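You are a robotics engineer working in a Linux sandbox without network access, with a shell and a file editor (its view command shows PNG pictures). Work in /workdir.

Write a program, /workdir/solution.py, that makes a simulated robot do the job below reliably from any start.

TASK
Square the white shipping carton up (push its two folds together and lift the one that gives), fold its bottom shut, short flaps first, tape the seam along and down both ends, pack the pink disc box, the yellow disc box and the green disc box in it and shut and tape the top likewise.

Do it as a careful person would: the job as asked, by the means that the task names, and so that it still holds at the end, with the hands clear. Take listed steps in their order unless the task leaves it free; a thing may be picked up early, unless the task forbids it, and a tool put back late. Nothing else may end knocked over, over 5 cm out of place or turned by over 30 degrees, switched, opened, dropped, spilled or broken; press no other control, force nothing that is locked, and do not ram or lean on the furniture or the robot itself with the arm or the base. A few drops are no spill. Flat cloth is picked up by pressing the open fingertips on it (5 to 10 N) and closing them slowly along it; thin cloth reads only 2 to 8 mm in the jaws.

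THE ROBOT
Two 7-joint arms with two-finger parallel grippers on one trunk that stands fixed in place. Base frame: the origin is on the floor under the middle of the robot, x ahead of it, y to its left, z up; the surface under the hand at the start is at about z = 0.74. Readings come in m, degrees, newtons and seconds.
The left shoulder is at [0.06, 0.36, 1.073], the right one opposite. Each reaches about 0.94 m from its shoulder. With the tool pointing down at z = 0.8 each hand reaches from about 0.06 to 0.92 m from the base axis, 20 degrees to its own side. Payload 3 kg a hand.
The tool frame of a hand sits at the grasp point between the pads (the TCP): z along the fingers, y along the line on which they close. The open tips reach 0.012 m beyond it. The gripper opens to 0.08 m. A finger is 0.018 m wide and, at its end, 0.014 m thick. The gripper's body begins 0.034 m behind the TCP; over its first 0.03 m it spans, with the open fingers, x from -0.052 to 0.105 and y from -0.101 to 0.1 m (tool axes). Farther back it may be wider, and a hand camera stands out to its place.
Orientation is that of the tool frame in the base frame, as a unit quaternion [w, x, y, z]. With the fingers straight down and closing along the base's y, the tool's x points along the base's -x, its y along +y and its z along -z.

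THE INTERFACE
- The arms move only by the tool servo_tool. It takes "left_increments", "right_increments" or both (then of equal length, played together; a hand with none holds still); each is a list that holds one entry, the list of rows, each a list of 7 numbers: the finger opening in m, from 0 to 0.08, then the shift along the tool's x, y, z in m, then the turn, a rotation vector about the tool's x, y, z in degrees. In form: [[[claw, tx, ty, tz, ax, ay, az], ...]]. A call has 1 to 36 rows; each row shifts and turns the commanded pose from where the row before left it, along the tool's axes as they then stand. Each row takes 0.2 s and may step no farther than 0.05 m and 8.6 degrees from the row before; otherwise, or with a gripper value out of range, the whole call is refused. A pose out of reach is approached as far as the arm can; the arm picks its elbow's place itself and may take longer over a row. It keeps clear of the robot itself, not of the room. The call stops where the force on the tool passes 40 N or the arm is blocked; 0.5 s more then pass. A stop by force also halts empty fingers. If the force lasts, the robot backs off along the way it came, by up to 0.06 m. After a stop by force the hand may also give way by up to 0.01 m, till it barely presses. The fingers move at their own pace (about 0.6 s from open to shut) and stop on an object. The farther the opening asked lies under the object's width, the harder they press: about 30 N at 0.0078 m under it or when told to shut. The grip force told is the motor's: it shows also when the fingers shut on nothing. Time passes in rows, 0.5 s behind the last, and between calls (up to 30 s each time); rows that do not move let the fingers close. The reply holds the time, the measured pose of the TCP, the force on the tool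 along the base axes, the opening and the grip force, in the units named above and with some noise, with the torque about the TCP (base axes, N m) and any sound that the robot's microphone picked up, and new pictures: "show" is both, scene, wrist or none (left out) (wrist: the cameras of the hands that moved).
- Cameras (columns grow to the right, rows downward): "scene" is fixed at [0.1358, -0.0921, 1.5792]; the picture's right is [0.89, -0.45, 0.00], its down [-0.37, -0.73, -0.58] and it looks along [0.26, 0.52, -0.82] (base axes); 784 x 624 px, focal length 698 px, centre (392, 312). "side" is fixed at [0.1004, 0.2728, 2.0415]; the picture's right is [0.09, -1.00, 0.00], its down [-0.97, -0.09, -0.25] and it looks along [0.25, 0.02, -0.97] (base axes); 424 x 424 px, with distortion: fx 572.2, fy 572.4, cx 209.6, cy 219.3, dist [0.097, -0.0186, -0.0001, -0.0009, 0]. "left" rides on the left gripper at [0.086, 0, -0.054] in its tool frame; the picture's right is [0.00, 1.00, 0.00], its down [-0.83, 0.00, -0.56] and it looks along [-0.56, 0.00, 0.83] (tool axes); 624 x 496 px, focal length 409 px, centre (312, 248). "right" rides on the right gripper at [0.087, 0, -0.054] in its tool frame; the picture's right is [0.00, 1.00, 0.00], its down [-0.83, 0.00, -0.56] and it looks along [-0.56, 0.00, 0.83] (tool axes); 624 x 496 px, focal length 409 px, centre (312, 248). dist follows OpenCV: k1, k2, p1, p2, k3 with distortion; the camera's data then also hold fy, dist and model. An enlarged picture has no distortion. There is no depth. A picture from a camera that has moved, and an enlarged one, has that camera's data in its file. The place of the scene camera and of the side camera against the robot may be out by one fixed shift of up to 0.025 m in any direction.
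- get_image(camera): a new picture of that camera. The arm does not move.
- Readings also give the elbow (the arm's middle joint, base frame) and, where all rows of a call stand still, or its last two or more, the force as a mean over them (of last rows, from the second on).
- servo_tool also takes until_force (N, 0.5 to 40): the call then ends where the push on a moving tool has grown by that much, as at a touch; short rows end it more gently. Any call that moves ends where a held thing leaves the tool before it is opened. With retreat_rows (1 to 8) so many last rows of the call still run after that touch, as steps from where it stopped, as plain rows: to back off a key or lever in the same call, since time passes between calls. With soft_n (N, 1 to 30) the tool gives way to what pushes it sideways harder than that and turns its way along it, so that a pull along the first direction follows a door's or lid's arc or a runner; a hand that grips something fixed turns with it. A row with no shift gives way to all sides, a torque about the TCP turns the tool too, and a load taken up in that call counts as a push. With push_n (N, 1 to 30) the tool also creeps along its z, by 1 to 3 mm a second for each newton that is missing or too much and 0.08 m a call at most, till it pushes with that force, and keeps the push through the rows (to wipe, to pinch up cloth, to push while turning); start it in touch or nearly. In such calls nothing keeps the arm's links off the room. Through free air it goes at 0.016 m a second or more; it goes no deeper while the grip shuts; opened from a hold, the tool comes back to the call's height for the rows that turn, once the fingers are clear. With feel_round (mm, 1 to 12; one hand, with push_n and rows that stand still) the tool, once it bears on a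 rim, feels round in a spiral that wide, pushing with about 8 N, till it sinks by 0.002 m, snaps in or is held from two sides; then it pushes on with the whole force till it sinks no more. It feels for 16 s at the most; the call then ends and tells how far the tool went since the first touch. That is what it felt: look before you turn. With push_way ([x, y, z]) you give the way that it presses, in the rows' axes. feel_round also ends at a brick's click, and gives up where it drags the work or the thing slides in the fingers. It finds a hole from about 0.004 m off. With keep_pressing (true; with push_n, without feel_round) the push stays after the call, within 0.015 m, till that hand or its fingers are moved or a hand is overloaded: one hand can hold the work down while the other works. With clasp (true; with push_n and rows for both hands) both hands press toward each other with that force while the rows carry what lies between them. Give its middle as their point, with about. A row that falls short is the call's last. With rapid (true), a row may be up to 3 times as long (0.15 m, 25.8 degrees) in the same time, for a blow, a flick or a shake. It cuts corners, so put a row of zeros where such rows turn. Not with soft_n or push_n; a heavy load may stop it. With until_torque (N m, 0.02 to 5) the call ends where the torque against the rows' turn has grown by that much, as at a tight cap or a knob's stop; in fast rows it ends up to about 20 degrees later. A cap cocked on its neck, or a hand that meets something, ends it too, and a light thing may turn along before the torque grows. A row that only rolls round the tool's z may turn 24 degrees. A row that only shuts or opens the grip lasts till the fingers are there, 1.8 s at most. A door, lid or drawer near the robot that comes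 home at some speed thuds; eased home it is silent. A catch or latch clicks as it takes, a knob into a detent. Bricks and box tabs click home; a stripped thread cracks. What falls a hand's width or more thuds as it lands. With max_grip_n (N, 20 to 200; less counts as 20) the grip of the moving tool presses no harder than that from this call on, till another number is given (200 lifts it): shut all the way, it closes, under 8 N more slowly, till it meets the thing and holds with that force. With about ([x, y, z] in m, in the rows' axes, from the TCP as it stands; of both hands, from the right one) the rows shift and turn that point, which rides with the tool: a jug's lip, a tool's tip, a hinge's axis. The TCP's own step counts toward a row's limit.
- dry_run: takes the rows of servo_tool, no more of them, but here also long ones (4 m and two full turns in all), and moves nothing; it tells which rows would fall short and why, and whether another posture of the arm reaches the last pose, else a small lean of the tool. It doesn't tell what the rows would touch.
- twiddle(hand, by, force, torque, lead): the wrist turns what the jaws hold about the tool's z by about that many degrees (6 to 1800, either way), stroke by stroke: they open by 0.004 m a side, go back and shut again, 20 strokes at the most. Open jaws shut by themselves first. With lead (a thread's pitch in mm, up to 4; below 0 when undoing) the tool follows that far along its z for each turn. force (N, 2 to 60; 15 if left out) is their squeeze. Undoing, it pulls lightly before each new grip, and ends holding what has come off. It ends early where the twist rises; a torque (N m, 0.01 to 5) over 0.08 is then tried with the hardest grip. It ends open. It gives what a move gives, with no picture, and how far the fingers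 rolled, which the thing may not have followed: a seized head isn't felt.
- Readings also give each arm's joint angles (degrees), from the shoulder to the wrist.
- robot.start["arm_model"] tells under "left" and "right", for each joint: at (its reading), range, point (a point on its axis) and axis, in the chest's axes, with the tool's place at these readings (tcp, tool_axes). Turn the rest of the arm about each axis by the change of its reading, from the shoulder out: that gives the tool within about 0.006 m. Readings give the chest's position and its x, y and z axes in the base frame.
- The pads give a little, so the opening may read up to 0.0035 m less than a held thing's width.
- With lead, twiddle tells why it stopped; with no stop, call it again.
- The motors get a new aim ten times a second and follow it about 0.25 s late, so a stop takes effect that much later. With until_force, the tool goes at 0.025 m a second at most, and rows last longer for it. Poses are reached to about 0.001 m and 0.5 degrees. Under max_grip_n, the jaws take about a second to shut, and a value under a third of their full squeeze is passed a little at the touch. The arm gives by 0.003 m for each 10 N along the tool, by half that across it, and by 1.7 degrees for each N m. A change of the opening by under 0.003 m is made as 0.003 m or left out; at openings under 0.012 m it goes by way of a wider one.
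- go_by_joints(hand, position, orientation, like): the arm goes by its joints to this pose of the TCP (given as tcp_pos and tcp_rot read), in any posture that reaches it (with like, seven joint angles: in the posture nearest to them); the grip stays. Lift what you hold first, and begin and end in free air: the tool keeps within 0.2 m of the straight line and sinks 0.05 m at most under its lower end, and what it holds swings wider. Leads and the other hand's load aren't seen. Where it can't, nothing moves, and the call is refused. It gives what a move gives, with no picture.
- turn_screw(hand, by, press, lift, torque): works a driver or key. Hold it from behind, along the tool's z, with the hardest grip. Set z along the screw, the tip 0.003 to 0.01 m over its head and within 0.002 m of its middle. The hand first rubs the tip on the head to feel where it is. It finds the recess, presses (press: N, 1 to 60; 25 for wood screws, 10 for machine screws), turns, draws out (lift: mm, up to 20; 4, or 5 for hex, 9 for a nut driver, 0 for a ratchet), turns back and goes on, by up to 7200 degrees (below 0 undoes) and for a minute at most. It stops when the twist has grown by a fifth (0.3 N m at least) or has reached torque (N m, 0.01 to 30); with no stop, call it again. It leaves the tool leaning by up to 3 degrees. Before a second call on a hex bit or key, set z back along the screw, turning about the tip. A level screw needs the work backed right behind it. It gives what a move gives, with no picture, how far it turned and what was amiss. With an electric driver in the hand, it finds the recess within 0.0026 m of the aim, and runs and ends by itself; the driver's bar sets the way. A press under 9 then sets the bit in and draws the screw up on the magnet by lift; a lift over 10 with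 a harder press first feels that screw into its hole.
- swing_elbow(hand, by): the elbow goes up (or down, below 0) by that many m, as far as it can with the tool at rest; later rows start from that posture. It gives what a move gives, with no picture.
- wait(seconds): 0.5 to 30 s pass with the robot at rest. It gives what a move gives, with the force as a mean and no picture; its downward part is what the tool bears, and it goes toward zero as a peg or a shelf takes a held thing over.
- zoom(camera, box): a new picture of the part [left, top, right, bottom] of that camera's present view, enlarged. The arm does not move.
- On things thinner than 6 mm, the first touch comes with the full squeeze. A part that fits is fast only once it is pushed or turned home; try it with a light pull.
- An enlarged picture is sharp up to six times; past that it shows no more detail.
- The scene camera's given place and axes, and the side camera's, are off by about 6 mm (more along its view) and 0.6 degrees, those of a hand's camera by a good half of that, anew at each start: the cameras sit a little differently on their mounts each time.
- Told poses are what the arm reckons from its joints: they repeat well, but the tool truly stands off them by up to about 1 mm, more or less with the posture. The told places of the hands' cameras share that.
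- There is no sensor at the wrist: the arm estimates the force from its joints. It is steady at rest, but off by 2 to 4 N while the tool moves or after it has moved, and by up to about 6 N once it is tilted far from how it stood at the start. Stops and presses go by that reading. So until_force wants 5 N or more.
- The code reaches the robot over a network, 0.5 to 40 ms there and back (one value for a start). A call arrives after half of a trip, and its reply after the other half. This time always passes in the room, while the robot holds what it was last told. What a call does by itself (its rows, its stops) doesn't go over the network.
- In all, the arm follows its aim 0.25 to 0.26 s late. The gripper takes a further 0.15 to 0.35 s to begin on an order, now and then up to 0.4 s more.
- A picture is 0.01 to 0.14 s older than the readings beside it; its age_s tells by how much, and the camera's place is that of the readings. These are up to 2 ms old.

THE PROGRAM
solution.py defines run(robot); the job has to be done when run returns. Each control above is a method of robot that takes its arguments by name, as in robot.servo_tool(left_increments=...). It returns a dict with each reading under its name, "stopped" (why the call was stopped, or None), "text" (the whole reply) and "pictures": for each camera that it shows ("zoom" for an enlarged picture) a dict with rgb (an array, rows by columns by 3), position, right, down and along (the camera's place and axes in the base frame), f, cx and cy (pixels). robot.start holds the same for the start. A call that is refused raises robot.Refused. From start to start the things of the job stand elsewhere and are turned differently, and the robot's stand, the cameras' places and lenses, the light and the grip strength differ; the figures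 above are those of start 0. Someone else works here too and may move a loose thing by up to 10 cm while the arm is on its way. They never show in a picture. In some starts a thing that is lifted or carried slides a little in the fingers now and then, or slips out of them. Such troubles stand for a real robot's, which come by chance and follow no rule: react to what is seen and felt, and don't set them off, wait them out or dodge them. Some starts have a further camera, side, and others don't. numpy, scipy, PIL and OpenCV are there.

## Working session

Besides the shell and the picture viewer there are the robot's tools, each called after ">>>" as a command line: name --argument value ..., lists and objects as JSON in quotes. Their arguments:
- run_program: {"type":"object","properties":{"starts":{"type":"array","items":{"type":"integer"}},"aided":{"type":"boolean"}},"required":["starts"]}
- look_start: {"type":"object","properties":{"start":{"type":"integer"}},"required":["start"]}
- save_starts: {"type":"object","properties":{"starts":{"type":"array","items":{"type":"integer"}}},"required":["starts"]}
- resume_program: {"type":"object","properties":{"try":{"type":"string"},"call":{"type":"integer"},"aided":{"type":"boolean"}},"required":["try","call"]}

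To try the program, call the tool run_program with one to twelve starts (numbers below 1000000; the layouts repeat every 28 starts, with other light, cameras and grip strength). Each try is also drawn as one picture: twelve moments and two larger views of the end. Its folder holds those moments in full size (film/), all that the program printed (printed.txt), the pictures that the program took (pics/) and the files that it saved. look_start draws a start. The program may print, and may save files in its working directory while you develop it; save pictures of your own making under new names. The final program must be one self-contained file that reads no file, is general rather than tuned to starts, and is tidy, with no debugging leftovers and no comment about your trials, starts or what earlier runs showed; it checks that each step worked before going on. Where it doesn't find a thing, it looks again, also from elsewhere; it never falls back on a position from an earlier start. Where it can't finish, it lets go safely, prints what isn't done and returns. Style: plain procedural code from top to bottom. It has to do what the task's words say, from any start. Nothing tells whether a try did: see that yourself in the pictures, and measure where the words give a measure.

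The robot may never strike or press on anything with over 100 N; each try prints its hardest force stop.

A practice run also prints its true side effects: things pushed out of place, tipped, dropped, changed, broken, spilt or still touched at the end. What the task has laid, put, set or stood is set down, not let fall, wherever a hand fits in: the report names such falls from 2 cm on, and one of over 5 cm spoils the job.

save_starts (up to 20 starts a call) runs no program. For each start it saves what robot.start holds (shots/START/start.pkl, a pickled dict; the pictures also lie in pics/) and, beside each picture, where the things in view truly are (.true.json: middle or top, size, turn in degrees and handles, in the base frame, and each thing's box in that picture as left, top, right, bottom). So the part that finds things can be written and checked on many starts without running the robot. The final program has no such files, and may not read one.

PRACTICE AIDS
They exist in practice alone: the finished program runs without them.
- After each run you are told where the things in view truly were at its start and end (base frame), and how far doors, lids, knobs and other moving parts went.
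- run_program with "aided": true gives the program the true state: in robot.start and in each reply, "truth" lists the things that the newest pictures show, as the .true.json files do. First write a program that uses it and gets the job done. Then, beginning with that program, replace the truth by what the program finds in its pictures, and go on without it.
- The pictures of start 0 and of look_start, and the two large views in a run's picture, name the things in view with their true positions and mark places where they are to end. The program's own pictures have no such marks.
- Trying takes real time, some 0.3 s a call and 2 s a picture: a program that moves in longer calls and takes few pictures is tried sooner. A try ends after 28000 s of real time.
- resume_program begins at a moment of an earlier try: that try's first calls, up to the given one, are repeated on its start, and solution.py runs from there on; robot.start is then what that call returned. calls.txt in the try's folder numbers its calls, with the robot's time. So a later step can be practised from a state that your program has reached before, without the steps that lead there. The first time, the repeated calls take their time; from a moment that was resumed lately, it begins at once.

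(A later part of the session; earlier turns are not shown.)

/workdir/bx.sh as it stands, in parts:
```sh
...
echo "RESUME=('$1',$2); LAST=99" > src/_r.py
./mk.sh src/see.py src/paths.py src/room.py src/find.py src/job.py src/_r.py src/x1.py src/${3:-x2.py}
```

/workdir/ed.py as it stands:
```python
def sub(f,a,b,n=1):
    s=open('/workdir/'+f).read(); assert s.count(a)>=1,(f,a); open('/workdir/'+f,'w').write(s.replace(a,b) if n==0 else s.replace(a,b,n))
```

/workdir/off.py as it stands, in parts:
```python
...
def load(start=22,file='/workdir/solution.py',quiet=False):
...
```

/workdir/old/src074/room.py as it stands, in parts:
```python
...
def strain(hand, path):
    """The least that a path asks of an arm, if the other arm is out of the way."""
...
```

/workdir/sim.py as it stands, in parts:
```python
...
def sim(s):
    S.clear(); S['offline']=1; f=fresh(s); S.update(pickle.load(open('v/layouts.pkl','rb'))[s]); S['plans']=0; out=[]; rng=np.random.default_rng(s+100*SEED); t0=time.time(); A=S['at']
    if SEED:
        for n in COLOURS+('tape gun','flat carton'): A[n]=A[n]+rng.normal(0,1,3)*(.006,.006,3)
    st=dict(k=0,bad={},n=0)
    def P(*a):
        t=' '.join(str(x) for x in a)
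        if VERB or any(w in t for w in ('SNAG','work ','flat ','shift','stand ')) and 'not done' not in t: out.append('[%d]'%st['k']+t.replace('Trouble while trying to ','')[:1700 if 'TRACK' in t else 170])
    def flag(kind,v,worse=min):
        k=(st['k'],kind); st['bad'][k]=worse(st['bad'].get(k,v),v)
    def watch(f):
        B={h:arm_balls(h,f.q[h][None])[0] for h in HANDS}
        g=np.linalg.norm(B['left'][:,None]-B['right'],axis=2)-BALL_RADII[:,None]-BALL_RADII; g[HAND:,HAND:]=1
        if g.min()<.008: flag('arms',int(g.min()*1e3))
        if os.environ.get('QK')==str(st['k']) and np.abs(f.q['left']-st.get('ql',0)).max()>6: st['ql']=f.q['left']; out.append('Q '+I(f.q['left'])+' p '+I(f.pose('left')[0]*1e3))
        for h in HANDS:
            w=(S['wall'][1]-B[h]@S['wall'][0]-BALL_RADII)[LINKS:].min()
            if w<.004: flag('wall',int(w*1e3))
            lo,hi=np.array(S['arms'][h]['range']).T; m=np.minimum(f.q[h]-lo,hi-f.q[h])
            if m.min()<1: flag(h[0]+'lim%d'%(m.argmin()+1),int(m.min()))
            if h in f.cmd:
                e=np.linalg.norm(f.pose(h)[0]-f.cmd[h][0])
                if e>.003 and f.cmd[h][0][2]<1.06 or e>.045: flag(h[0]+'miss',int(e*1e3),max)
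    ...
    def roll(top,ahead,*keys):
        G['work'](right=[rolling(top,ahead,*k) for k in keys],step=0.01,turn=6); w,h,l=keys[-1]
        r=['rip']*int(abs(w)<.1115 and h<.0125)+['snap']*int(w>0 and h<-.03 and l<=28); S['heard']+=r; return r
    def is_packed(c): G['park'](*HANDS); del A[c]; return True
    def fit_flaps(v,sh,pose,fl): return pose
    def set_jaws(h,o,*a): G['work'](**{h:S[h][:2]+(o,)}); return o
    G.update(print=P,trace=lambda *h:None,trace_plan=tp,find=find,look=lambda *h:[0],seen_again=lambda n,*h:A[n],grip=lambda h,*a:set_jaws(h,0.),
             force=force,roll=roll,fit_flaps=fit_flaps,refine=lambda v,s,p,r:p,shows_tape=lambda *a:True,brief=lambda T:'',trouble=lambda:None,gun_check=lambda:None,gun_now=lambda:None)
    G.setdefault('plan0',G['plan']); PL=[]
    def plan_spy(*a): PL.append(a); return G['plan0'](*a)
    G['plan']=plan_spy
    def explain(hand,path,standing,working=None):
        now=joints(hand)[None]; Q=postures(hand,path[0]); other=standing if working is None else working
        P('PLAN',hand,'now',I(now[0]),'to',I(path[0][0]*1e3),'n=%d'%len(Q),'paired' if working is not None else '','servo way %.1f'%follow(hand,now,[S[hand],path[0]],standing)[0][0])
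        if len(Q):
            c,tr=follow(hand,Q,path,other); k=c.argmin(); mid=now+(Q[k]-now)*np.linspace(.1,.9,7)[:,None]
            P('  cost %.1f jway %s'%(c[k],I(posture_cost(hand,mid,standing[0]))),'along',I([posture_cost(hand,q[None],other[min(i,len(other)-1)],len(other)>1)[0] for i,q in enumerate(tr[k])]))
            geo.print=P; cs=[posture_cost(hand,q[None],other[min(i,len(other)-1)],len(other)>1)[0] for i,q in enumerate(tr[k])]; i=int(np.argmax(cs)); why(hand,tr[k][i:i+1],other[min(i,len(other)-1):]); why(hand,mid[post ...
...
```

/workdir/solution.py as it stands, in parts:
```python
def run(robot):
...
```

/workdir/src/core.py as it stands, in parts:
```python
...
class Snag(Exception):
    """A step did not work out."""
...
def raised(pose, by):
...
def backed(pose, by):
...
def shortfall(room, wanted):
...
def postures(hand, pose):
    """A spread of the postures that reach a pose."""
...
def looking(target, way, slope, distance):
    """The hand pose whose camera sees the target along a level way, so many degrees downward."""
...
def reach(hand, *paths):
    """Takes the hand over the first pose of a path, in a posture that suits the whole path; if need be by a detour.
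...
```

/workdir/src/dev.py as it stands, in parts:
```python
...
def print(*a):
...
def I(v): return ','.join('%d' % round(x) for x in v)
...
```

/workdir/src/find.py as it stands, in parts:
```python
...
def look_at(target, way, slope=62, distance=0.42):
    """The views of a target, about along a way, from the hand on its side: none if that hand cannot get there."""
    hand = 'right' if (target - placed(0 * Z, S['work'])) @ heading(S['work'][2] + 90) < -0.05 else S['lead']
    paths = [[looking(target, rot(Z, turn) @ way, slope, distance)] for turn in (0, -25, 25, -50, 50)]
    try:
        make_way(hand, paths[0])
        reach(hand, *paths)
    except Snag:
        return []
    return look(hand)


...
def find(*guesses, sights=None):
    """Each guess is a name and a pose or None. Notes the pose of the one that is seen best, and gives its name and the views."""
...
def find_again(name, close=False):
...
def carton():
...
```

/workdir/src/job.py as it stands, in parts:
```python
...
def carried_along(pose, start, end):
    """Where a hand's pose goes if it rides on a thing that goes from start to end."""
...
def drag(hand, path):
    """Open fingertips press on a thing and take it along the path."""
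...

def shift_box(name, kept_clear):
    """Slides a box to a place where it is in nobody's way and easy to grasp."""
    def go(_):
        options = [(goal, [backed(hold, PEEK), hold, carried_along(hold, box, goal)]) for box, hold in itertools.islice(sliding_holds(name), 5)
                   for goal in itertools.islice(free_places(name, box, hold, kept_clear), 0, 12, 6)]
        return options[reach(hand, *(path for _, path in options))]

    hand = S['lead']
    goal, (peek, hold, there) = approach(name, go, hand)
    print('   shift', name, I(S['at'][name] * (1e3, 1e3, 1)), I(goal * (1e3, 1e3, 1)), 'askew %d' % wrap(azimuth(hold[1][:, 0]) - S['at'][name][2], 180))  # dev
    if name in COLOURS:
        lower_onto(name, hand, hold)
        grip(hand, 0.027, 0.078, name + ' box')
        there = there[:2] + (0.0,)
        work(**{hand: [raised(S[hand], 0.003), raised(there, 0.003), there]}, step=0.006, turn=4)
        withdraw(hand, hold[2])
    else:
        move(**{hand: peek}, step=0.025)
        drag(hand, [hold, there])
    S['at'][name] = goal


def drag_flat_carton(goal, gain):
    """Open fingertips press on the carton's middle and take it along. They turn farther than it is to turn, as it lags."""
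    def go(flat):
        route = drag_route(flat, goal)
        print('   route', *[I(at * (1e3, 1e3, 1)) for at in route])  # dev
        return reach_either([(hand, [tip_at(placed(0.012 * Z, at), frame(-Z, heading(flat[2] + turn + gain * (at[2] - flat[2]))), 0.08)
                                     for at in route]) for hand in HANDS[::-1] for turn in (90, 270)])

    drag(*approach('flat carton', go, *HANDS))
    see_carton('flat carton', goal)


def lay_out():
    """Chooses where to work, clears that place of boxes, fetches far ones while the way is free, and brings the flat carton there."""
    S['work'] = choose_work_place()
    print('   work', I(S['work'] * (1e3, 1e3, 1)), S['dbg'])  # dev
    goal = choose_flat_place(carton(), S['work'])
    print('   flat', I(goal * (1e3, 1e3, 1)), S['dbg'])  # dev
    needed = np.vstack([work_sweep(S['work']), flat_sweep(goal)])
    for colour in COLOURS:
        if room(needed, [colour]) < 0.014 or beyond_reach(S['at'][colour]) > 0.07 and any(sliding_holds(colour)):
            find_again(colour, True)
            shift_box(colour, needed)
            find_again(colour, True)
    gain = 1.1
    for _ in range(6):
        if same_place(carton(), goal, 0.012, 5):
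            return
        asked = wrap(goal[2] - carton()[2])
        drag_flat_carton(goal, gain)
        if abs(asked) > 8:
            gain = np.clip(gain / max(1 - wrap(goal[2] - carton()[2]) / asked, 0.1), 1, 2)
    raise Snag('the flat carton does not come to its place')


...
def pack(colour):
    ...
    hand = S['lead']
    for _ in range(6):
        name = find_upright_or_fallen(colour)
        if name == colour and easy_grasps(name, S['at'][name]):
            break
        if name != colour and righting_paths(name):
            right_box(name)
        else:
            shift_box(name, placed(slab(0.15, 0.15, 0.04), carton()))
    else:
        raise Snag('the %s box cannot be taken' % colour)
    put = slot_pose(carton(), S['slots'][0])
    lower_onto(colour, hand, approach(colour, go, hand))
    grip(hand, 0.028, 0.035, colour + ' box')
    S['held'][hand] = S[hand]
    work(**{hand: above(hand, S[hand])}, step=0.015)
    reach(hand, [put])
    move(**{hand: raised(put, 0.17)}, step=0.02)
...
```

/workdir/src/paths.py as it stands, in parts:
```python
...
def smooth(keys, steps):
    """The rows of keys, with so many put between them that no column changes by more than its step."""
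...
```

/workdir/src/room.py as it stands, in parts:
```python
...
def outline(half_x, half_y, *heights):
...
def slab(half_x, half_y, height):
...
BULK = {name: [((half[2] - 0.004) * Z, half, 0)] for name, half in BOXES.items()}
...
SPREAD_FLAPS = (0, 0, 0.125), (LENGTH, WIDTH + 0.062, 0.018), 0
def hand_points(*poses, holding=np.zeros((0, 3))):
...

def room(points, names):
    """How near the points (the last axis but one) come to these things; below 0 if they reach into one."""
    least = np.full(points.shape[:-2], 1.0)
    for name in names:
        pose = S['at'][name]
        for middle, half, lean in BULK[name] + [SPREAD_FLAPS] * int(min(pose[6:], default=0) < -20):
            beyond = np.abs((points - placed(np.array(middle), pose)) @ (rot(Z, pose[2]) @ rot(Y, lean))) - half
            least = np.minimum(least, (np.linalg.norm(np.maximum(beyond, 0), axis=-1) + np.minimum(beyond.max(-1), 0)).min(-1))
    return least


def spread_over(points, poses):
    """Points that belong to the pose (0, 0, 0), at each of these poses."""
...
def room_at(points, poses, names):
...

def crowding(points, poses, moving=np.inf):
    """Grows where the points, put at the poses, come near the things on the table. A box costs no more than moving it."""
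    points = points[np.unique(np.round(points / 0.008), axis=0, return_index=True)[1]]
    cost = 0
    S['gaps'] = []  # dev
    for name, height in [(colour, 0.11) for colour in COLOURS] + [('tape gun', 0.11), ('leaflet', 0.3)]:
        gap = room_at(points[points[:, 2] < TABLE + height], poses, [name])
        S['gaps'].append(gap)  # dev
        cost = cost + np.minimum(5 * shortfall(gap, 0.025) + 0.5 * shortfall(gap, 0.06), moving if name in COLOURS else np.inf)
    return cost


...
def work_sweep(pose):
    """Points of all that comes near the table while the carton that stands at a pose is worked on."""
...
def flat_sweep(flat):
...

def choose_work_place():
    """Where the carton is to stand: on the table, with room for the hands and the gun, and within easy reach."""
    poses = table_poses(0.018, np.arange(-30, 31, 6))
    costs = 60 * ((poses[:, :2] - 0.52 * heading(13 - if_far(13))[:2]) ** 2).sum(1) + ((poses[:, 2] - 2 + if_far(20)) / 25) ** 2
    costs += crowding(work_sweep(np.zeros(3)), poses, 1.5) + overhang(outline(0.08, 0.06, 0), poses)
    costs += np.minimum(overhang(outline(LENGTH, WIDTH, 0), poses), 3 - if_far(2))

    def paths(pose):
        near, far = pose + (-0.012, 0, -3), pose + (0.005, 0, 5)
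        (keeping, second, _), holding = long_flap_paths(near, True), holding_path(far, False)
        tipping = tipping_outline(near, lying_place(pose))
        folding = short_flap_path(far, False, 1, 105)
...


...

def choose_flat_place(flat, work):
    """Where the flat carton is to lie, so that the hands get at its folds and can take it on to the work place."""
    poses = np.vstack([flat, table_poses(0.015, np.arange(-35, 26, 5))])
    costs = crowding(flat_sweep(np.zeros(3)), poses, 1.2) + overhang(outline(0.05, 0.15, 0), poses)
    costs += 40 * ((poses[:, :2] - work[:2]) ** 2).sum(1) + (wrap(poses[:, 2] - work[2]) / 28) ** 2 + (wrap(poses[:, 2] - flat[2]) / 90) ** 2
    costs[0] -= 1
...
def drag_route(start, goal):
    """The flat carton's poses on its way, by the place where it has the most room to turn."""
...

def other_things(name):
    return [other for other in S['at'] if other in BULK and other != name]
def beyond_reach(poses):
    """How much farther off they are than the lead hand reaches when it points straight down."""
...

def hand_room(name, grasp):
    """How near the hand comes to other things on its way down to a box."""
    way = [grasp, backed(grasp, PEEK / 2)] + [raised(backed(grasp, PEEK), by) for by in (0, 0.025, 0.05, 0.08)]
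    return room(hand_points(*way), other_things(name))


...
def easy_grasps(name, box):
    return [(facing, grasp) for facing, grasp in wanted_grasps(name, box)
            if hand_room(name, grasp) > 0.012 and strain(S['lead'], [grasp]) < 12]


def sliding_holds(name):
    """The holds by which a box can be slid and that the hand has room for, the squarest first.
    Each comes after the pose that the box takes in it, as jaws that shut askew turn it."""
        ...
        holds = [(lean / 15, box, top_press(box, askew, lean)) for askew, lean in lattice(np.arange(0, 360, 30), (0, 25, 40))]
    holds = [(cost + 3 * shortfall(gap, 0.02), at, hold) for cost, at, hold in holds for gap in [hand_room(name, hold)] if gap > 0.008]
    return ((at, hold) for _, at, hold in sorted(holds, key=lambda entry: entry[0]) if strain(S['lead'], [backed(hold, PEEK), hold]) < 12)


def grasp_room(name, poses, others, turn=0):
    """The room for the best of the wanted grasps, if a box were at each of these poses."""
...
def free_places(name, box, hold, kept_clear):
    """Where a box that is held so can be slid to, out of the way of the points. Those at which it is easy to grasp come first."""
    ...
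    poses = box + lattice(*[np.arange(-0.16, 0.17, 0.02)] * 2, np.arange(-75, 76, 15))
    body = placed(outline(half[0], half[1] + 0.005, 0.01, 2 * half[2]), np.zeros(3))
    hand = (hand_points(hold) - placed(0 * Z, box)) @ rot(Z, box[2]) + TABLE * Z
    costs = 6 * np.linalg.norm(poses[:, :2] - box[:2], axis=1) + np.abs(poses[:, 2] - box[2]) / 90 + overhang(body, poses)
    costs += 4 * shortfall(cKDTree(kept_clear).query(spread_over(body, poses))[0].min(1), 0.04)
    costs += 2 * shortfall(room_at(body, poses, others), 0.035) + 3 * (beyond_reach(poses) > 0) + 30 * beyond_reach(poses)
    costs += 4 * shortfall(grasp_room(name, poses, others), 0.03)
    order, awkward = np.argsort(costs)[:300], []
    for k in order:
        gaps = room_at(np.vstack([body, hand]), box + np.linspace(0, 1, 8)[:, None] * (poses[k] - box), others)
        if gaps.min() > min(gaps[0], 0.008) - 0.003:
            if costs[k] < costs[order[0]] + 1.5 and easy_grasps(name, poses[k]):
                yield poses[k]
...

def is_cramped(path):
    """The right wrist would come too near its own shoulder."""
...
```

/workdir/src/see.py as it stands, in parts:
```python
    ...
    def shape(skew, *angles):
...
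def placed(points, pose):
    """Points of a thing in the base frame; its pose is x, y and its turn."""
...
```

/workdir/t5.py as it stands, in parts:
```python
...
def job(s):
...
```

```bash
cd /workdir && rm -rf old/src111 && cp -r src old/src111 && cat > /tmp/e.py <<'E'
from ed import sub
R='src/room.py'; J='src/job.py'
sub(R,'''def room(points, names):
    """How near the points (the last axis but one) come to these things; below 0 if they reach into one."""
    least = np.full(points.shape[:-2], 1.0)
    for name in names:
        pose = S['at'][name]
        for middle, half, lean in BULK[name] + [SPREAD_FLAPS] * int(min(pose[6:], default=0) < -20):
            beyond = np.abs((points - placed(np.array(middle), pose)) @ (rot(Z, pose[2]) @ rot(Y, lean))) - half
            least = np.minimum(least, (np.linalg.norm(np.maximum(beyond, 0), axis=-1) + np.minimum(beyond.max(-1), 0)).min(-1))
    return least
''','''def gap_to(points, name, pose):
    """How near the points (the last axis but one) come to a thing at this pose; below 0 if they reach into it."""
    gaps = []
    for middle, half, lean in BULK[name] + [SPREAD_FLAPS] * int(min(pose[6:], default=0) < -20):
        beyond = np.abs((points - placed(np.array(middle), pose)) @ (rot(Z, pose[2]) @ rot(Y, lean))) - half
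        gaps.append((np.linalg.norm(np.maximum(beyond, 0), axis=-1) + np.minimum(beyond.max(-1), 0)).min(-1))
    return np.min(gaps, 0)


def room(points, names):
    return np.min([np.ones(points.shape[:-2])] + [gap_to(points, name, S['at'][name]) for name in names], 0)
''')
sub(R,'''def crowding(points, poses, moving=np.inf):
    """Grows where the points, put at the poses, come near the things on the table. A box costs no more than moving it."""''',
'''def crowding(points, poses, movable=()):
    """Grows where the points, put at the poses, come near the things on the table. A movable box costs no more than moving it."""''')
sub(R,"moving if name in COLOURS else np.inf)","1.6 if name in movable else np.inf)")
sub(R,"def choose_work_place():","def choose_work_place(movable):")
sub(R,"poses, 1.5) + overhang","poses, movable) + overhang")
sub(R,"def choose_flat_place(flat, work):","def choose_flat_place(flat, work, movable):")
sub(R,"poses, 1.2) + overhang","poses, movable) + overhang")
sub(R,'''def other_things(name):''','''def dragging_sweep(start, goal):
    poses = np.array(smooth(drag_route(start, goal), (0.02, 0.02, 8))[1:])
    return np.vstack(spread_over(placed(outline(0.11, 0.16, 0.01), np.zeros(3)), poses))


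def other_things(name):''')
sub(R,'''def hand_room(name, grasp):
    """How near the hand comes to other things on its way down to a box."""
    way = [grasp, backed(grasp, PEEK / 2)] + [raised(backed(grasp, PEEK), by) for by in (0, 0.025, 0.05, 0.08)]
    return room(hand_points(*way), other_things(name))
''','''def way_down(grasp):
    """Points of the hand on its way down to a box."""
    return hand_points(grasp, backed(grasp, PEEK / 2), *(raised(backed(grasp, PEEK), by) for by in (0, 0.025, 0.05, 0.08)))
''')
sub(R,"if hand_room(name, grasp) > 0.012 and","if room(way_down(grasp), other_things(name)) > 0.012 and")
sub(R,'''def sliding_holds(name):
    """The holds by which a box can be slid and that the hand has room for, the squarest first.''','''def sliding_holds(name, others):
    """The holds by which a box can be slid and that the hand has room for among other things, the squarest first.''')
sub(R,'''    holds = [(cost + 3 * shortfall(gap, 0.02), at, hold) for cost, at, hold in holds for gap in [hand_room(name, hold)] if gap > 0.008]
    return ((at, hold) for _, at, hold in sorted(holds, key=lambda entry: entry[0]) if strain(S['lead'], [backed(hold, PEEK), hold]) < 12)
''','''    holds = [(cost + 3 * shortfall(gap, 0.02), at, hold) for cost, at, hold in holds
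             for gap in [room(way_down(hold), others)] if gap > 0.008]
    return ((at, hold) for _, at, hold in sorted(holds, key=lambda entry: entry[0])
            if strain(S['lead'], [backed(hold, PEEK), hold]) < 12)
''')
sub(R,'''    body = placed(outline(half[0], half[1] + 0.005, 0.01, 2 * half[2]), np.zeros(3))
''','''    body = placed(outline(half[0], half[1] + 0.005, 0.01, half[2], 2 * half[2]), np.zeros(3))
    apart = cKDTree(kept_clear).query(spread_over(body, poses), distance_upper_bound=0.04)[0].min(1)
    poses, apart = poses[apart > 0.012], apart[apart > 0.012]
    if not len(poses):
        return
''')
sub(R,'''    costs += 4 * shortfall(cKDTree(kept_clear).query(spread_over(body, poses))[0].min(1), 0.04)
    costs += 2 * shortfall(room_at(body, poses, others), 0.035) + 3 * (beyond_reach(poses) > 0) + 30 * beyond_reach(poses)
    costs += 4 * shortfall(grasp_room(name, poses, others), 0.03)
    order, awkward = np.argsort(costs)[:300], []
''','''    costs += 4 * shortfall(apart, 0.04) + 2 * shortfall(room_at(body, poses, others), 0.035)
    costs += 3 * (beyond_reach(poses) > 0) + 30 * beyond_reach(poses) + 4 * shortfall(grasp_room(name, poses, others), 0.03)
    order, awkward = [k for k in np.argsort(costs)[:300] if costs[k] < 14 and gap_to(kept_clear, name, poses[k]) > 0.018], []
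''')
sub(R,'''def is_cramped(path):''','''def sliding_paths(name, kept_clear):
    """Some ways to slide a box out of the way of the points, each after the pose at which it ends."""
    holds = itertools.islice(sliding_holds(name, other_things(name)), 8)
    ways = ((goal, [backed(hold, PEEK), hold, carried_along(hold, box, goal)]) for box, hold in holds
            for goal in itertools.islice(free_places(name, box, hold, kept_clear), 0, 12, 6))
    return list(itertools.islice((way for way in ways if strain(S['lead'], way[1]) < 12), 10))


def is_cramped(path):''')
sub(J,'''def shift_box(name, kept_clear):
    """Slides a box to a place where it is in nobody's way and easy to grasp."""
    def go(_):
        options = [(goal, [backed(hold, PEEK), hold, carried_along(hold, box, goal)]) for box, hold in itertools.islice(sliding_holds(name), 5)
                   for goal in itertools.islice(free_places(name, box, hold, kept_clear), 0, 12, 6)]
        return options[reach(hand, *(path for _, path in options))]

    hand = S['lead']
''','''def slide_box(name, kept_clear):
    """Slides a box to a place where it is in nobody's way and easy to grasp. Tells whether there was such a way."""
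    def go(box):
        options = planned if box is first_seen else sliding_paths(name, kept_clear)
        return options[reach(hand, *(path for _, path in options))]

    hand, first_seen = S['lead'], find_again(name, True)
    planned = sliding_paths(name, kept_clear)
    if not planned:
        return False
''')
sub(J,'''        drag(hand, [hold, there])
    S['at'][name] = goal
''','''        drag(hand, [hold, there])
    S['at'][name] = goal
    find_again(name, True)
    return True


def shift_box(name, kept_clear):
    """Slides a box; if need be, after the boxes beside it that leave the hand no room. Tells whether it could."""
    if slide_box(name, kept_clear):
        return True
    others = other_things(name)
    for _, hold in itertools.islice(sliding_holds(name, [other for other in others if other not in BOXES]), 3):
        beside = [other for other in others if other in BOXES and room(way_down(hold), [other]) < 0.014]
        if beside and all(slide_box(other, np.vstack([kept_clear, way_down(hold)])) for other in beside):
            return slide_box(name, kept_clear)
    return False
''')
sub(J,'''def lay_out():
    """Chooses where to work, clears that place of boxes, fetches far ones while the way is free, and brings the flat carton there."""
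    S['work'] = choose_work_place()
    print('   work', I(S['work'] * (1e3, 1e3, 1)), S['dbg'])  # dev
    goal = choose_flat_place(carton(), S['work'])
    print('   flat', I(goal * (1e3, 1e3, 1)), S['dbg'])  # dev
    needed = np.vstack([work_sweep(S['work']), flat_sweep(goal)])
    for colour in COLOURS:
        if room(needed, [colour]) < 0.014 or beyond_reach(S['at'][colour]) > 0.07 and any(sliding_holds(colour)):
            find_again(colour, True)
            shift_box(colour, needed)
            find_again(colour, True)
    gain = 1.1
''','''def clear_places():
    """Chooses where to work and where to square the carton up, and slides boxes out of the way; round one that cannot be slid
    it chooses anew. Gives the flat carton's place, and the points that must stay free."""
    movable = list(COLOURS)
    for _ in range(4):
        S['work'] = choose_work_place(movable)
        print('   work', I(S['work'] * (1e3, 1e3, 1)), S['dbg'])  # dev
        goal = choose_flat_place(carton(), S['work'], movable)
        print('   flat', I(goal * (1e3, 1e3, 1)), S['dbg'])  # dev
        needed = np.vstack([work_sweep(S['work']), flat_sweep(goal), dragging_sweep(carton(), goal)])
        movable = [colour for colour in movable if room(needed, [colour]) > 0.014 or shift_box(colour, needed)]
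        if room(needed, COLOURS) > 0.005:
            return goal, needed
    raise Snag('the boxes leave no room for the work')


def lay_out():
    """Makes room, fetches far boxes while the way to them is free, and brings the flat carton to its place."""
    goal, needed = clear_places()
    for colour in COLOURS:
        if beyond_reach(S['at'][colour]) > 0.07:
            shift_box(colour, needed)
    gain = 1.1
''')
sub(J,'''            shift_box(name, placed(slab(0.15, 0.15, 0.04), carton()))
''','''            shift_box(name, placed(slab(LENGTH, WIDTH, 0.04), carton()))
''')
E
python3 /tmp/e.py; grep -n "hand_room\|choose_work_place\|choose_flat_place" src/*.py; sed -n 1,60p src/dev.py | cut -c1-200
```

```text
src/job.py:146:        S['work'] = choose_work_place(movable)
src/job.py:148:        goal = choose_flat_place(carton(), S['work'], movable)
src/room.py:137:def choose_work_place(movable):
src/room.py:165:def choose_flat_place(flat, work, movable):


import pickle, time, builtins
_LOG = open('log.txt', 'w')
def print(*a):
    t = ' '.join(str(x) for x in a)
    if t.startswith(('Trouble', 'It has not', 'Cannot', 'The hands stay')): t = 'SNAG ' + t
    if t.startswith('Not done'): t = 'FAILED ' + t[10:].split(';')[0]
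    if t.startswith('The carton is packed'): t = 'DONE t=%.0f' % S['reply']['time_s']
    _LOG.write(t + '\n'); _LOG.flush()
def I(v): return ','.join('%d' % round(x) for x in v)
KNOWN = ('time_s', 'left_', 'right_', 'chest', 'left joints allow', 'right joints allow', 'stops so far', 'hardest press', 'force stops')
def trace(hands, rows):
    r = S['reply']; S['calls'] = S.get('calls', 0) + 1
    if 'wall' in S:
        gap = (S['wall'][1] - arm_balls('left', joints('left')[None])[0] @ S['wall'][0] - BALL_RADII)[LINKS:WRIST].min()
        if 'left' in hands and (gap < 0.025 or S.get('qlog')): print('     ?? t=%.1f wall gap %d q=%s p=%s' % (r['time_s'], gap * 1e3, I(joints('left')), I(measured('left')[0] * 1e3)))
    for h in hands:
        if h in S.get('before', {}) and not r['stopped'] and not S.get('offline'):
            q, (p, R) = S['before'][h][0][None], S['before'][h][1]
            for row in rows[h + '_increments'][0]:
                p, R = p + R @ row[1:4], R @ Rotation.from_rotvec(row[4:], degrees=True).as_matrix()
                q = arm_solve(h, q, p, R, 2)[0]
            if np.abs(q[0] - joints(h)).max() > 15: print('     ?? t=%.1f %s drift from %s to %s not %s' % (r['time_s'], h, I(S['before'][h][0]), I(joints(h)), I(q[0])))
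    for l in r['text'].split('\n'):
        if l and not l.startswith(KNOWN) and not (l.startswith('heard') and 'rip' in l) and 'as much as was asked' not in l: print('     !! t=%.1f' % r['time_s'], l[:130])
def trace_plan(hand, rank, byj, track):
    off = np.abs(track[0] - joints(hand)).max()
    if S.get('plans', 1) and (rank > 1.5 or off > 10 or S.get('plans') == 2 and rank > 0.6): print('   reach', hand, 'rank %.1f' % rank, 'J' if byj else 's', I(track[0]), '->', I(track[-1]), '| now ' 
def note(tag, *hands, q=False):
    r = S['reply']; s = '[%s] t=%.1f' % (tag, r['time_s'])
    for h in hands:
        s += ' | %s p=%s e=%s F=%s' % (h[0].upper(), I(measured(h)[0] * 1000), I((measured(h)[0] - S[h][0]) * 1000), I(force(h)))
        if S[h][2] < 0.005: s += ' g=%.1f' % (jaws(h) * 1000)
        if q: s += ' q=%s' % I(joints(h))
    print(s)
def save(name, pic):
    cv2.imwrite(name + '.png', pic['rgb'][:, :, ::-1]); pickle.dump(pic, open(name + '.pkl', 'wb'))
def truth(r):
    T = {}
    for t in r.get('truth') or []:
        n = t['name'].replace('white shipping carton', 'C').strip()
        if n == 'disc box': T.setdefault('boxes', []).append(t)
        else: T[n] = t
    return T
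def brief(T):
    s = ''
    for k, t in T.items():
        if k != 'boxes' and 'now' in t and abs(t['now']) > 1.5 and k not in ('C back wall',) and not (k == 'C left wall' and 'C right wall' in T): s += ' %s=%.0f' % (''.join(w[0] for w in k.split()[1:
    for k in S.get('watch', ('C',)):
        for t in (T.get(k, []) if k == 'boxes' else [T[k]] if k in T else []):
            s += ' | %s %s yaw %d tilt %s' % (k[:3], I(np.array(t.get('centre', t.get('top'))) * 1000), t.get('yaw'), t.get('tilt'))
    return s
def snap(tag='', cam='side', keep=True):
    r = S['robot'].get_image(camera=cam); T = truth(r); S['n'] = S.get('n', 0) + 1
    if keep: save('s%02d_%s' % (S['n'], tag), r['pictures'][cam])
    print('   <%s>' % tag + brief(T))
    return T
def zoomP(cam, P, half, tag):
    c = S.setdefault('cams', {}).get(cam) or S['robot'].get_image(camera=cam)['pictures'][cam]; S['cams'][cam] = c
```

```bash
cd /workdir && cat > /tmp/e.py <<'E'
from ed import sub
R='src/room.py'; J='src/job.py'
sub(J,'''    def go(box):
        options = planned if box is first_seen else sliding_paths(name, kept_clear)
        return options[reach(hand, *(path for _, path in options))]

    hand, first_seen = S['lead'], find_again(name, True)
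    planned = sliding_paths(name, kept_clear)
    if not planned:
        return False
''','''    def go(_):
        options = sliding_paths(name, kept_clear)
        return options[reach(hand, *(path for _, path in options))]

    hand = S['lead']
    find_again(name, True)
    if not sliding_paths(name, kept_clear):
        return False
''')
sub('sim.py',"""        for n in COLOURS+('tape gun','flat carton'): A[n]=A[n]+rng.normal(0,1,3)*(.006,.006,3)
""","""        for n in COLOURS+('tape gun','flat carton'):
            sg=(.006,.006,3) if SEED<10 else (.025,.025,40) if n in COLOURS else (.02,.02,8); h=BULK[n][0][1] if n!='tape gun' else (.153,.055)
            for _ in range(200):
                p=A[n]+rng.normal(0,1,3)*sg; P0=placed(outline(h[0],h[1],.01),p)
                if room(P0,other_things(n))>(.02 if SEED>=10 else .005) and (n not in COLOURS or ((P0-S['corner'])@S['inward']).min()>.02 and room(P0,['wall'])>.04): A[n]=p; break
""")
sub('sim.py',"""            if h in f.cmd:
""","""            HP=hand_points(f.pose(h)+(f.w[h],))
            for n in A:
                if n==st.get('handled') or n not in BULK or 'carton' in n or 'sleeve' in n or n=='wall' or n=='tape gun' and st['k'] in (6,16) and h=='right' or n in COLOURS and st['k']==11+COLOURS.index(n): continue
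                d=gap_to(HP,n,A[n])
                if d<.004: flag(h[0]+'hit_'+n[:4],int(d*1e3))
            if h in f.cmd:
""")
sub('sim.py',"""    G.setdefault('plan0',G['plan']); PL=[]
""","""    G.setdefault('plan0',G['plan']); PL=[]; G.setdefault('slide0',G['slide_box']); G.setdefault('drag0',G['drag_flat_carton'])
    def slide_spy(n,k):
        st['handled']=n; r=G['slide0'](n,k); st['handled']=None
        if not r: P('shift  NO',n)
        return r
    def drag_spy(goal,gain):
        d=room(np.vstack(spread_over(placed(outline(.12,.17,.01),np.zeros(3)),np.array(smooth(drag_route(carton(),goal),(.01,.01,4))))),COLOURS+('leaflet','tape gun'))
        if d<.003: flag('route',int(d*1e3))
        return G['drag0'](goal,gain)
    G.update(slide_box=slide_spy,drag_flat_carton=drag_spy)
""")
E
python3 /tmp/e.py; time python3 sim.py -l 2 10 11 8 25
```

```text
10 ok 31s | W 588,102,0 0.7+0.4 F 525,135,5 2.3+1.8 yellow 520,247,-56 | 
11 ok 27s | W 559,115,0 0.3+0.2 F 664,223,0 3.0+1.1 green 679,365,43 | 1:route=0
 8 ok 43s | W 628,-254,-12 7.3+1.7 F 565,-327,-25 1.5+1.6 green 912,-94,-53 | 
25 ok 248s | W 638,-265,-6 6.5+1.8 F 636,-337,15 1.1+2.6 green 906,-153,-31 | 1:rrank=13.2
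real	4m39.987s
user	5m45.982s
sys	0m2.258s
```

```bash
cd /workdir && cat > t37.py <<'E'
import sys; A=sys.argv[1:]; sys.argv=['sim.py','-v','-l','1']+A[1:]
import sim,cProfile,pstats
cProfile.run('print(sim.sim(int(A[0])))','/tmp/prof')
pstats.Stats('/tmp/prof').sort_stats('cumulative').print_stats(16)
E
python3 t37.py 25 2>&1 | cut -c1-170 | head -70
```

```text
25 ok
[0]   reach right 0.0 s 1,-34,-6,132,-2,79,-15 -> 1,-34,-6,132,-2,79,-15
[0]   reach left 0.6 s 30,32,17,54,-4,89,-40 -> 33,42,16,37,-6,97,-40
[1]   work 638,-265,-6 6.5+1.8 n=29 gaps 109,55,87,23,47 0.1,0.1,0.1,0.1,0.1,0.1,0.0,0.0,0.0,1.3
[1]   flat 636,-337,15 1.1+2.6 n=40 gaps 116,43,151,51,61 1.3,1.2,0.0
[1]   reach left 0.0 s 20,-12,14,104,8,79,-27 -> 20,-12,14,104,8,79,-27
[1]   reach right 13.2 s 11,38,5,59,-2,90,9 -> 13,50,5,38,-3,98,9
[1]   reach right 1.4 J 30,45,-18,58,-12,60,-125 -> 30,59,-19,75,-15,29,-114
[1]   shift green 906,-153,-31 846,-173,-31 askew 0
[1]   reach left 0.0 s 20,-12,14,104,8,79,-27 -> 20,-12,14,104,8,79,-27
[1]   reach right 0.6 J 24,39,-8,58,10,87,60 -> 23,47,-8,43,11,93,61
[1]   route 720,-366,-30 653,-351,-30 653,-351,15 636,-337,15
[1]   reach left 0.0 s 20,-12,14,104,8,79,-27 -> 20,-12,14,104,8,79,-27
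[1]   reach right 0.0 s 1,19,-2,89,1,72,-61 -> -7,36,8,119,-11,26,-100
[1]   reach right 0.0 s -20,-22,9,121,7,79,-62 -> -20,-22,9,121,7,79,-62
[1]   reach left 0.0 s 26,16,21,79,-5,82,-15 -> 26,16,21,79,-5,82,-15
[1]     truth 
1:rrank=13.2
Sun Dec 27 06:06:29 2026    /tmp/prof

         150421654 function calls (150421635 primitive calls) in 290.725 seconds

   Ordered by: cumulative time
   List reduced from 431 to 16 due to restriction <16>

   ncalls  tottime  percall  cumtime  percall filename:lineno(function)
        1    0.000    0.000  290.725  290.725 {built-in method builtins.exec}
        1    0.000    0.000  290.725  290.725 <string>:1(<module>)
        1    0.000    0.000  290.725  290.725 /workdir/sim.py:9(sim)
        1    0.000    0.000  290.327  290.327 /workdir/solution.py:1800(lay_out)
     2254    0.025    0.000  263.752    0.117 /workdir/solution.py:482(strain)
    29558   35.096    0.001  232.698    0.008 /workdir/solution.py:249(arm_solve)
        1    0.000    0.000  225.232  225.232 /workdir/solution.py:1760(shift_box)
        1    0.000    0.000  225.232  225.232 /workdir/sim.py:66(slide_spy)
        1    0.000    0.000  225.232  225.232 /workdir/solution.py:1734(slide_box)
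        2    0.000    0.000  222.115  111.057 /workdir/solution.py:1451(sliding_paths)
       22    0.000    0.000  221.473   10.067 /workdir/solution.py:1456(<genexpr>)
       22    0.001    0.000  219.859    9.994 /workdir/solution.py:1454(<genexpr>)
      120    0.452    0.004  207.447    1.729 /workdir/solution.py:1427(free_places)
    11099    1.489    0.000  203.969    0.018 /workdir/solution.py:307(postures)
      852    0.014    0.000  197.726    0.232 /workdir/solution.py:1401(easy_grasps)
     2287    0.094    0.000  162.265    0.071 /workdir/solution.py:362(above)
```

```bash
cd /workdir && cat > /tmp/e.py <<'E'
from ed import sub
R='src/room.py'; J='src/job.py'
sub(R,'''> 0.012 and strain(S['lead'], [grasp]) < 12]''','''> 0.012 and len(postures(S['lead'], grasp))
            and strain(S['lead'], [grasp]) < 12]''')
sub(R,"kept_clear), 0, 12, 6))","kept_clear), 0, 7, 6))")
sub(R,"if costs[k] < costs[order[0]] + 1.5 and easy_grasps","if costs[k] < costs[order[0]] + 1.5 and len(awkward) < 30 and easy_grasps")
sub('src/find.py',"    paths = [[looking(target, rot(Z, turn) @ way, slope, distance)] for turn in (0, -25, 25, -50, 50)]",
"    paths = [[looking(target, rot(Z, turn) @ way, slope - lower, distance)] for lower in (0, 12) for turn in (0, -25, 25, -50, 50)]")
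E
python3 /tmp/e.py; (time python3 sim.py -l 2 25 8; python3 sim.py -l 2 -s 10 $(seq 0 27)) 2>&1 | cut -c1-260
```

```text
25 ok 99s | W 638,-265,-6 6.5+1.8 F 636,-337,15 1.1+2.6 green 906,-153,-31 | 
 8 ok 42s | W 628,-254,-12 7.3+1.7 F 565,-327,-25 1.5+1.6 green 912,-94,-53 | 

real	1m39.276s
user	2m19.172s
sys	0m1.411s
 0 ok 47s | W 429,192,0 1.0+5.6 F 375,165,10 1.1+5.6 | 
 1 ok 19s | W 541,98,0 0.3+0.1 F 590,124,-15 1.2+1.1 | 
 2 ok 37s | W 559,104,0 0.5+0.2 F 622,153,-25 3.1+1.1 pink 593,333,85 | 
 3 ok 24s | [0]SNAG elbow 6,-70,-13,165,-12,85,3 [0]SNAG elbow 6,-70,-13,165,-12,85,3 [0]SNAG elbow 6,-70,-13,165,-12,85,3 W 493,87,0 0.4+0.6 F 445,91,5 1.2+1.3 | 
 4 ok 23s | W 546,126,0 0.2+0.2 F 630,195,15 2.1+1.0 | 
 5 ok 26s | W 548,109,0 0.1+0.1 F 521,142,10 1.1+1.1 | 
 6 ok 21s | W 511,118,0 0.0+0.4 F 455,84,0 1.3+1.1 | 
 7 ok 25s | W 505,75,0 0.2+0.4 F 445,45,0 0.4+1.0 | 
 8 ok 93s | W 628,-254,-12 7.3+1.7 F 565,-327,-25 1.0+1.6 yellow 915,-259,132 green 901,-102,-42 | 1:rhit_pink=1
 9 ok 30s | W 569,129,-6 0.4+0.4 F 560,135,-35 1.5+2.7 | 
10 ok 17s | W 552,84,0 0.3+0.1 F 630,135,-20 1.2+1.0 | 
11 ok 41s | W 559,115,0 0.3+0.2 F 680,208,0 3.2+1.1 green 668,422,118 [1]SNAG elbow 22,-18,-31,132,-10,64,115 [1]SNAG elbow 22,-18,-31,132,-10,64,115 [1]SNAG elbow 22,-18,-31,132,-10,64,115 | 
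12 ok 17s | W 546,84,0 0.2+0.1 F 489,91,0 0.9+1.0 | 
13 ok 32s | W 530,102,0 0.3+0.2 F 470,120,10 0.5+1.0 | 
14 ok 33s | W 544,146,0 0.2+0.2 F 570,150,5 0.7+1.0 | 
15 ok 25s | W 527,101,0 0.3+0.2 F 440,92,10 1.5+1.4 | 
16 ok 18s | W 537,117,0 0.3+0.2 F 633,87,2 -0.4+0.9 | 
17 ok 29s | W 544,109,0 0.2+0.1 F 481,131,10 1.1+1.1 | 
18 ok 32s | W 532,107,0 0.2+0.2 F 495,64,0 0.2+1.0 | 
19 ok 43s | W 514,141,0 0.2+0.4 F 573,223,25 3.1+1.0 pink 445,392,-56 | 
20 ok 41s | W 556,142,0 0.4+0.2 F 595,190,20 2.6+1.1 yellow 568,409,33 | 
21 ok 22s | W 543,103,0 0.3+0.1 F 441,103,10 1.3+1.6 | 0:wall=0
22 ok 19s | W 543,89,0 0.3+0.1 F 569,125,-10 0.5+1.0 | 
23 ok 25s | W 559,97,0 0.4+0.1 F 517,69,0 0.2+0.9 | 
24 ok 18s | W 552,115,0 0.3+0.1 F 509,40,-5 0.5+1.0 | 
25 ok 70s | W 626,-304,-6 6.8+1.7 F 636,-337,15 1.0+2.3 green 906,-178,25 | 
26 ok 25s | W 528,106,0 0.1+0.2 F 585,175,-15 1.2+1.2 | 
27 ok 33s | W 487,95,0 0.3+0.8 F 415,110,10 0.8+1.5 | 
```

```bash
cd /workdir && (nohup python3 sim.py -l 2 -s 11 $(seq 0 27) > v/sim_c.txt 2>&1 &) ; python3 - <<'E'
import json,glob
for s in (0,3,8,15,16,20,25):
    seen={}
    for f in glob.glob('shots/%d/**/*.true.json'%s,recursive=True)+glob.glob('shots/%d/*.true.json'%s):
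        T=json.load(open(f)); T=T if isinstance(T,list) else T.get('things',T)
        for t in T:
            if 'carton' not in t['name'] and 'box' not in t['name']: seen[t['name']]={k:t[k] for k in t if k in('centre','top','size','yaw')}
    print(s,seen)
E
python3 gv.py 111_start100 2 2- 63- 66-; sed -n '/^== 6/,/^== 8/p' runs/111_start100/log.txt | cut -c1-200
```

```text
0 {'red tape gun': {'centre': [0.47, -0.081, 0.769], 'size': [0.307, 0.125, 0.058], 'yaw': -4.0}, 'leaflet': {'centre': [0.724, 0.256, 0.873], 'size': [0.42, 0.193, 0.265], 'yaw': -87.0}}
3 {'red tape gun': {'centre': [0.52, -0.198, 0.769], 'size': [0.307, 0.125, 0.058], 'yaw': 3.0}}
8 {'red tape gun': {'centre': [0.492, -0.641, 0.769], 'size': [0.307, 0.125, 0.058], 'yaw': -49.0}}
15 {'red tape gun': {'centre': [0.561, -0.201, 0.769], 'size': [0.307, 0.125, 0.058], 'yaw': 11.0}, 'leaflet': {'centre': [0.901, 0.151, 0.873], 'size': [0.42, 0.193, 0.265], 'yaw': -89.0}}
16 {'red tape gun': {'centre': [0.745, -0.212, 0.769], 'size': [0.307, 0.125, 0.058], 'yaw': 5.0}, 'leaflet': {'centre': [0.941, 0.174, 0.873], 'size': [0.42, 0.193, 0.265], 'yaw': -108.0}}
20 {'red tape gun': {'centre': [0.565, -0.099, 0.769], 'size': [0.307, 0.125, 0.058], 'yaw': 9.0}}
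25 {'red tape gun': {'centre': [0.435, -0.573, 0.769], 'size': [0.307, 0.125, 0.058], 'yaw': -38.0}}
== 6 tape the bottom t=301 call=99 g=12 cpu=58
  see tapegun 744,-211,4 q0.81 
   reach right rank 2.4 J 4,29,10,73,-3,90,9 -> 0,30,14,80,-5,83,10 
   reach left rank 1.8 s -20,-18,49,128,15,65,25 -> -7,12,22,132,60,39,-120 
  again stanslee 542,104,4,3,84,83,54,51 q0.71 err -1,2,0
  again tapegun 744,-211,5 q0.91 err -1,1,0
   gun: tcp in gun axes [-31.1 -17.2  34.5] tilt 1 yaw off 0.6 grip 27.9 told [-28.  -18.5  52. ]
     !! t=431.7 heard: snap
    119,40:-1 119,40:-1 118,40:0 116,40:1 114,40:2 113,40:3R 113,25:2R 113,8:3R 94,16:-5 94,14:-5 94,12:-2R 78,11:3R 55,11:1R 30,11:2R 0,10:-1R 30,10:1RR 60,9:4R 94,10:2RR 121,2:-1 119,8:0 119,8:0 118
     !! t=441.1 stopped in row 24 (right hand): the held thing left the tool; the commanded pose is now the measured one
SNAG Trouble while trying to tape the bottom: a move was stopped: stopped in row 24 (right hand): the held thing left the tool; the commanded pose is now the measured one.
   <snag> fbf=90 lbf=90 bbf=90 rbf=90 rw=87 | C 533,181,860 yaw -173 tilt 90
[snag] t=441.1 | L p=568,157,982 e=0,-1,0 F=-1,-2,1 q=-3,4,18,132,56,46,-114 | R p=680,-61,1146 e=0,0,0 F=-1,2,-1 g=0.0 q=-19,31,34,99,89,83,47
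  see stanslee 538,110,8,3,80,83,69,69 q0.49 err -1,0,1
     truth  fbf=90 bbf=90 rbf=90 lbf=90 rw=87 | C 533,181,860 yaw -173 tilt 90
     tape [1.0, 1.0]
     tape [0.47, 0.93]
     tape [1.0]
== 7 put the tape gun back t=465 call=172 g=18 cpu=66
  see tapegun 706,100,279 q0.96 
   shift gun 706,100,279 774,-241,279
  again tapegun 710,101,272 q0.45 err -22,1,34
  see tapegun 732,102,238 q0.63 
   shift gun 732,102,238 684,-151,268
  again tapegun 733,101,237 q0.66 err 1,1,-1
  see tapegun 694,-151,260 q0.85 
   reach right rank 2.9 J 50,21,-37,93,25,67,107 -> 29,31,-26,73,13,91,-1 
  again tapegun 694,-152,260 q0.68 err 1,0,0
  again tapegun 694,-151,259 q0.77 err 1,1,-1
   gun: tcp in gun axes [-32.8 -17.8  32.6] tilt 1 yaw off 0.4 grip 27.8 told [-28.  -18.5  52. ]
[down] t=554.3 | R p=718,-231,772 e=0,0,0 F=0,2,-3 g=22.0
== 8 lay the carton down t=558 call=217 g=26 cpu=72
```

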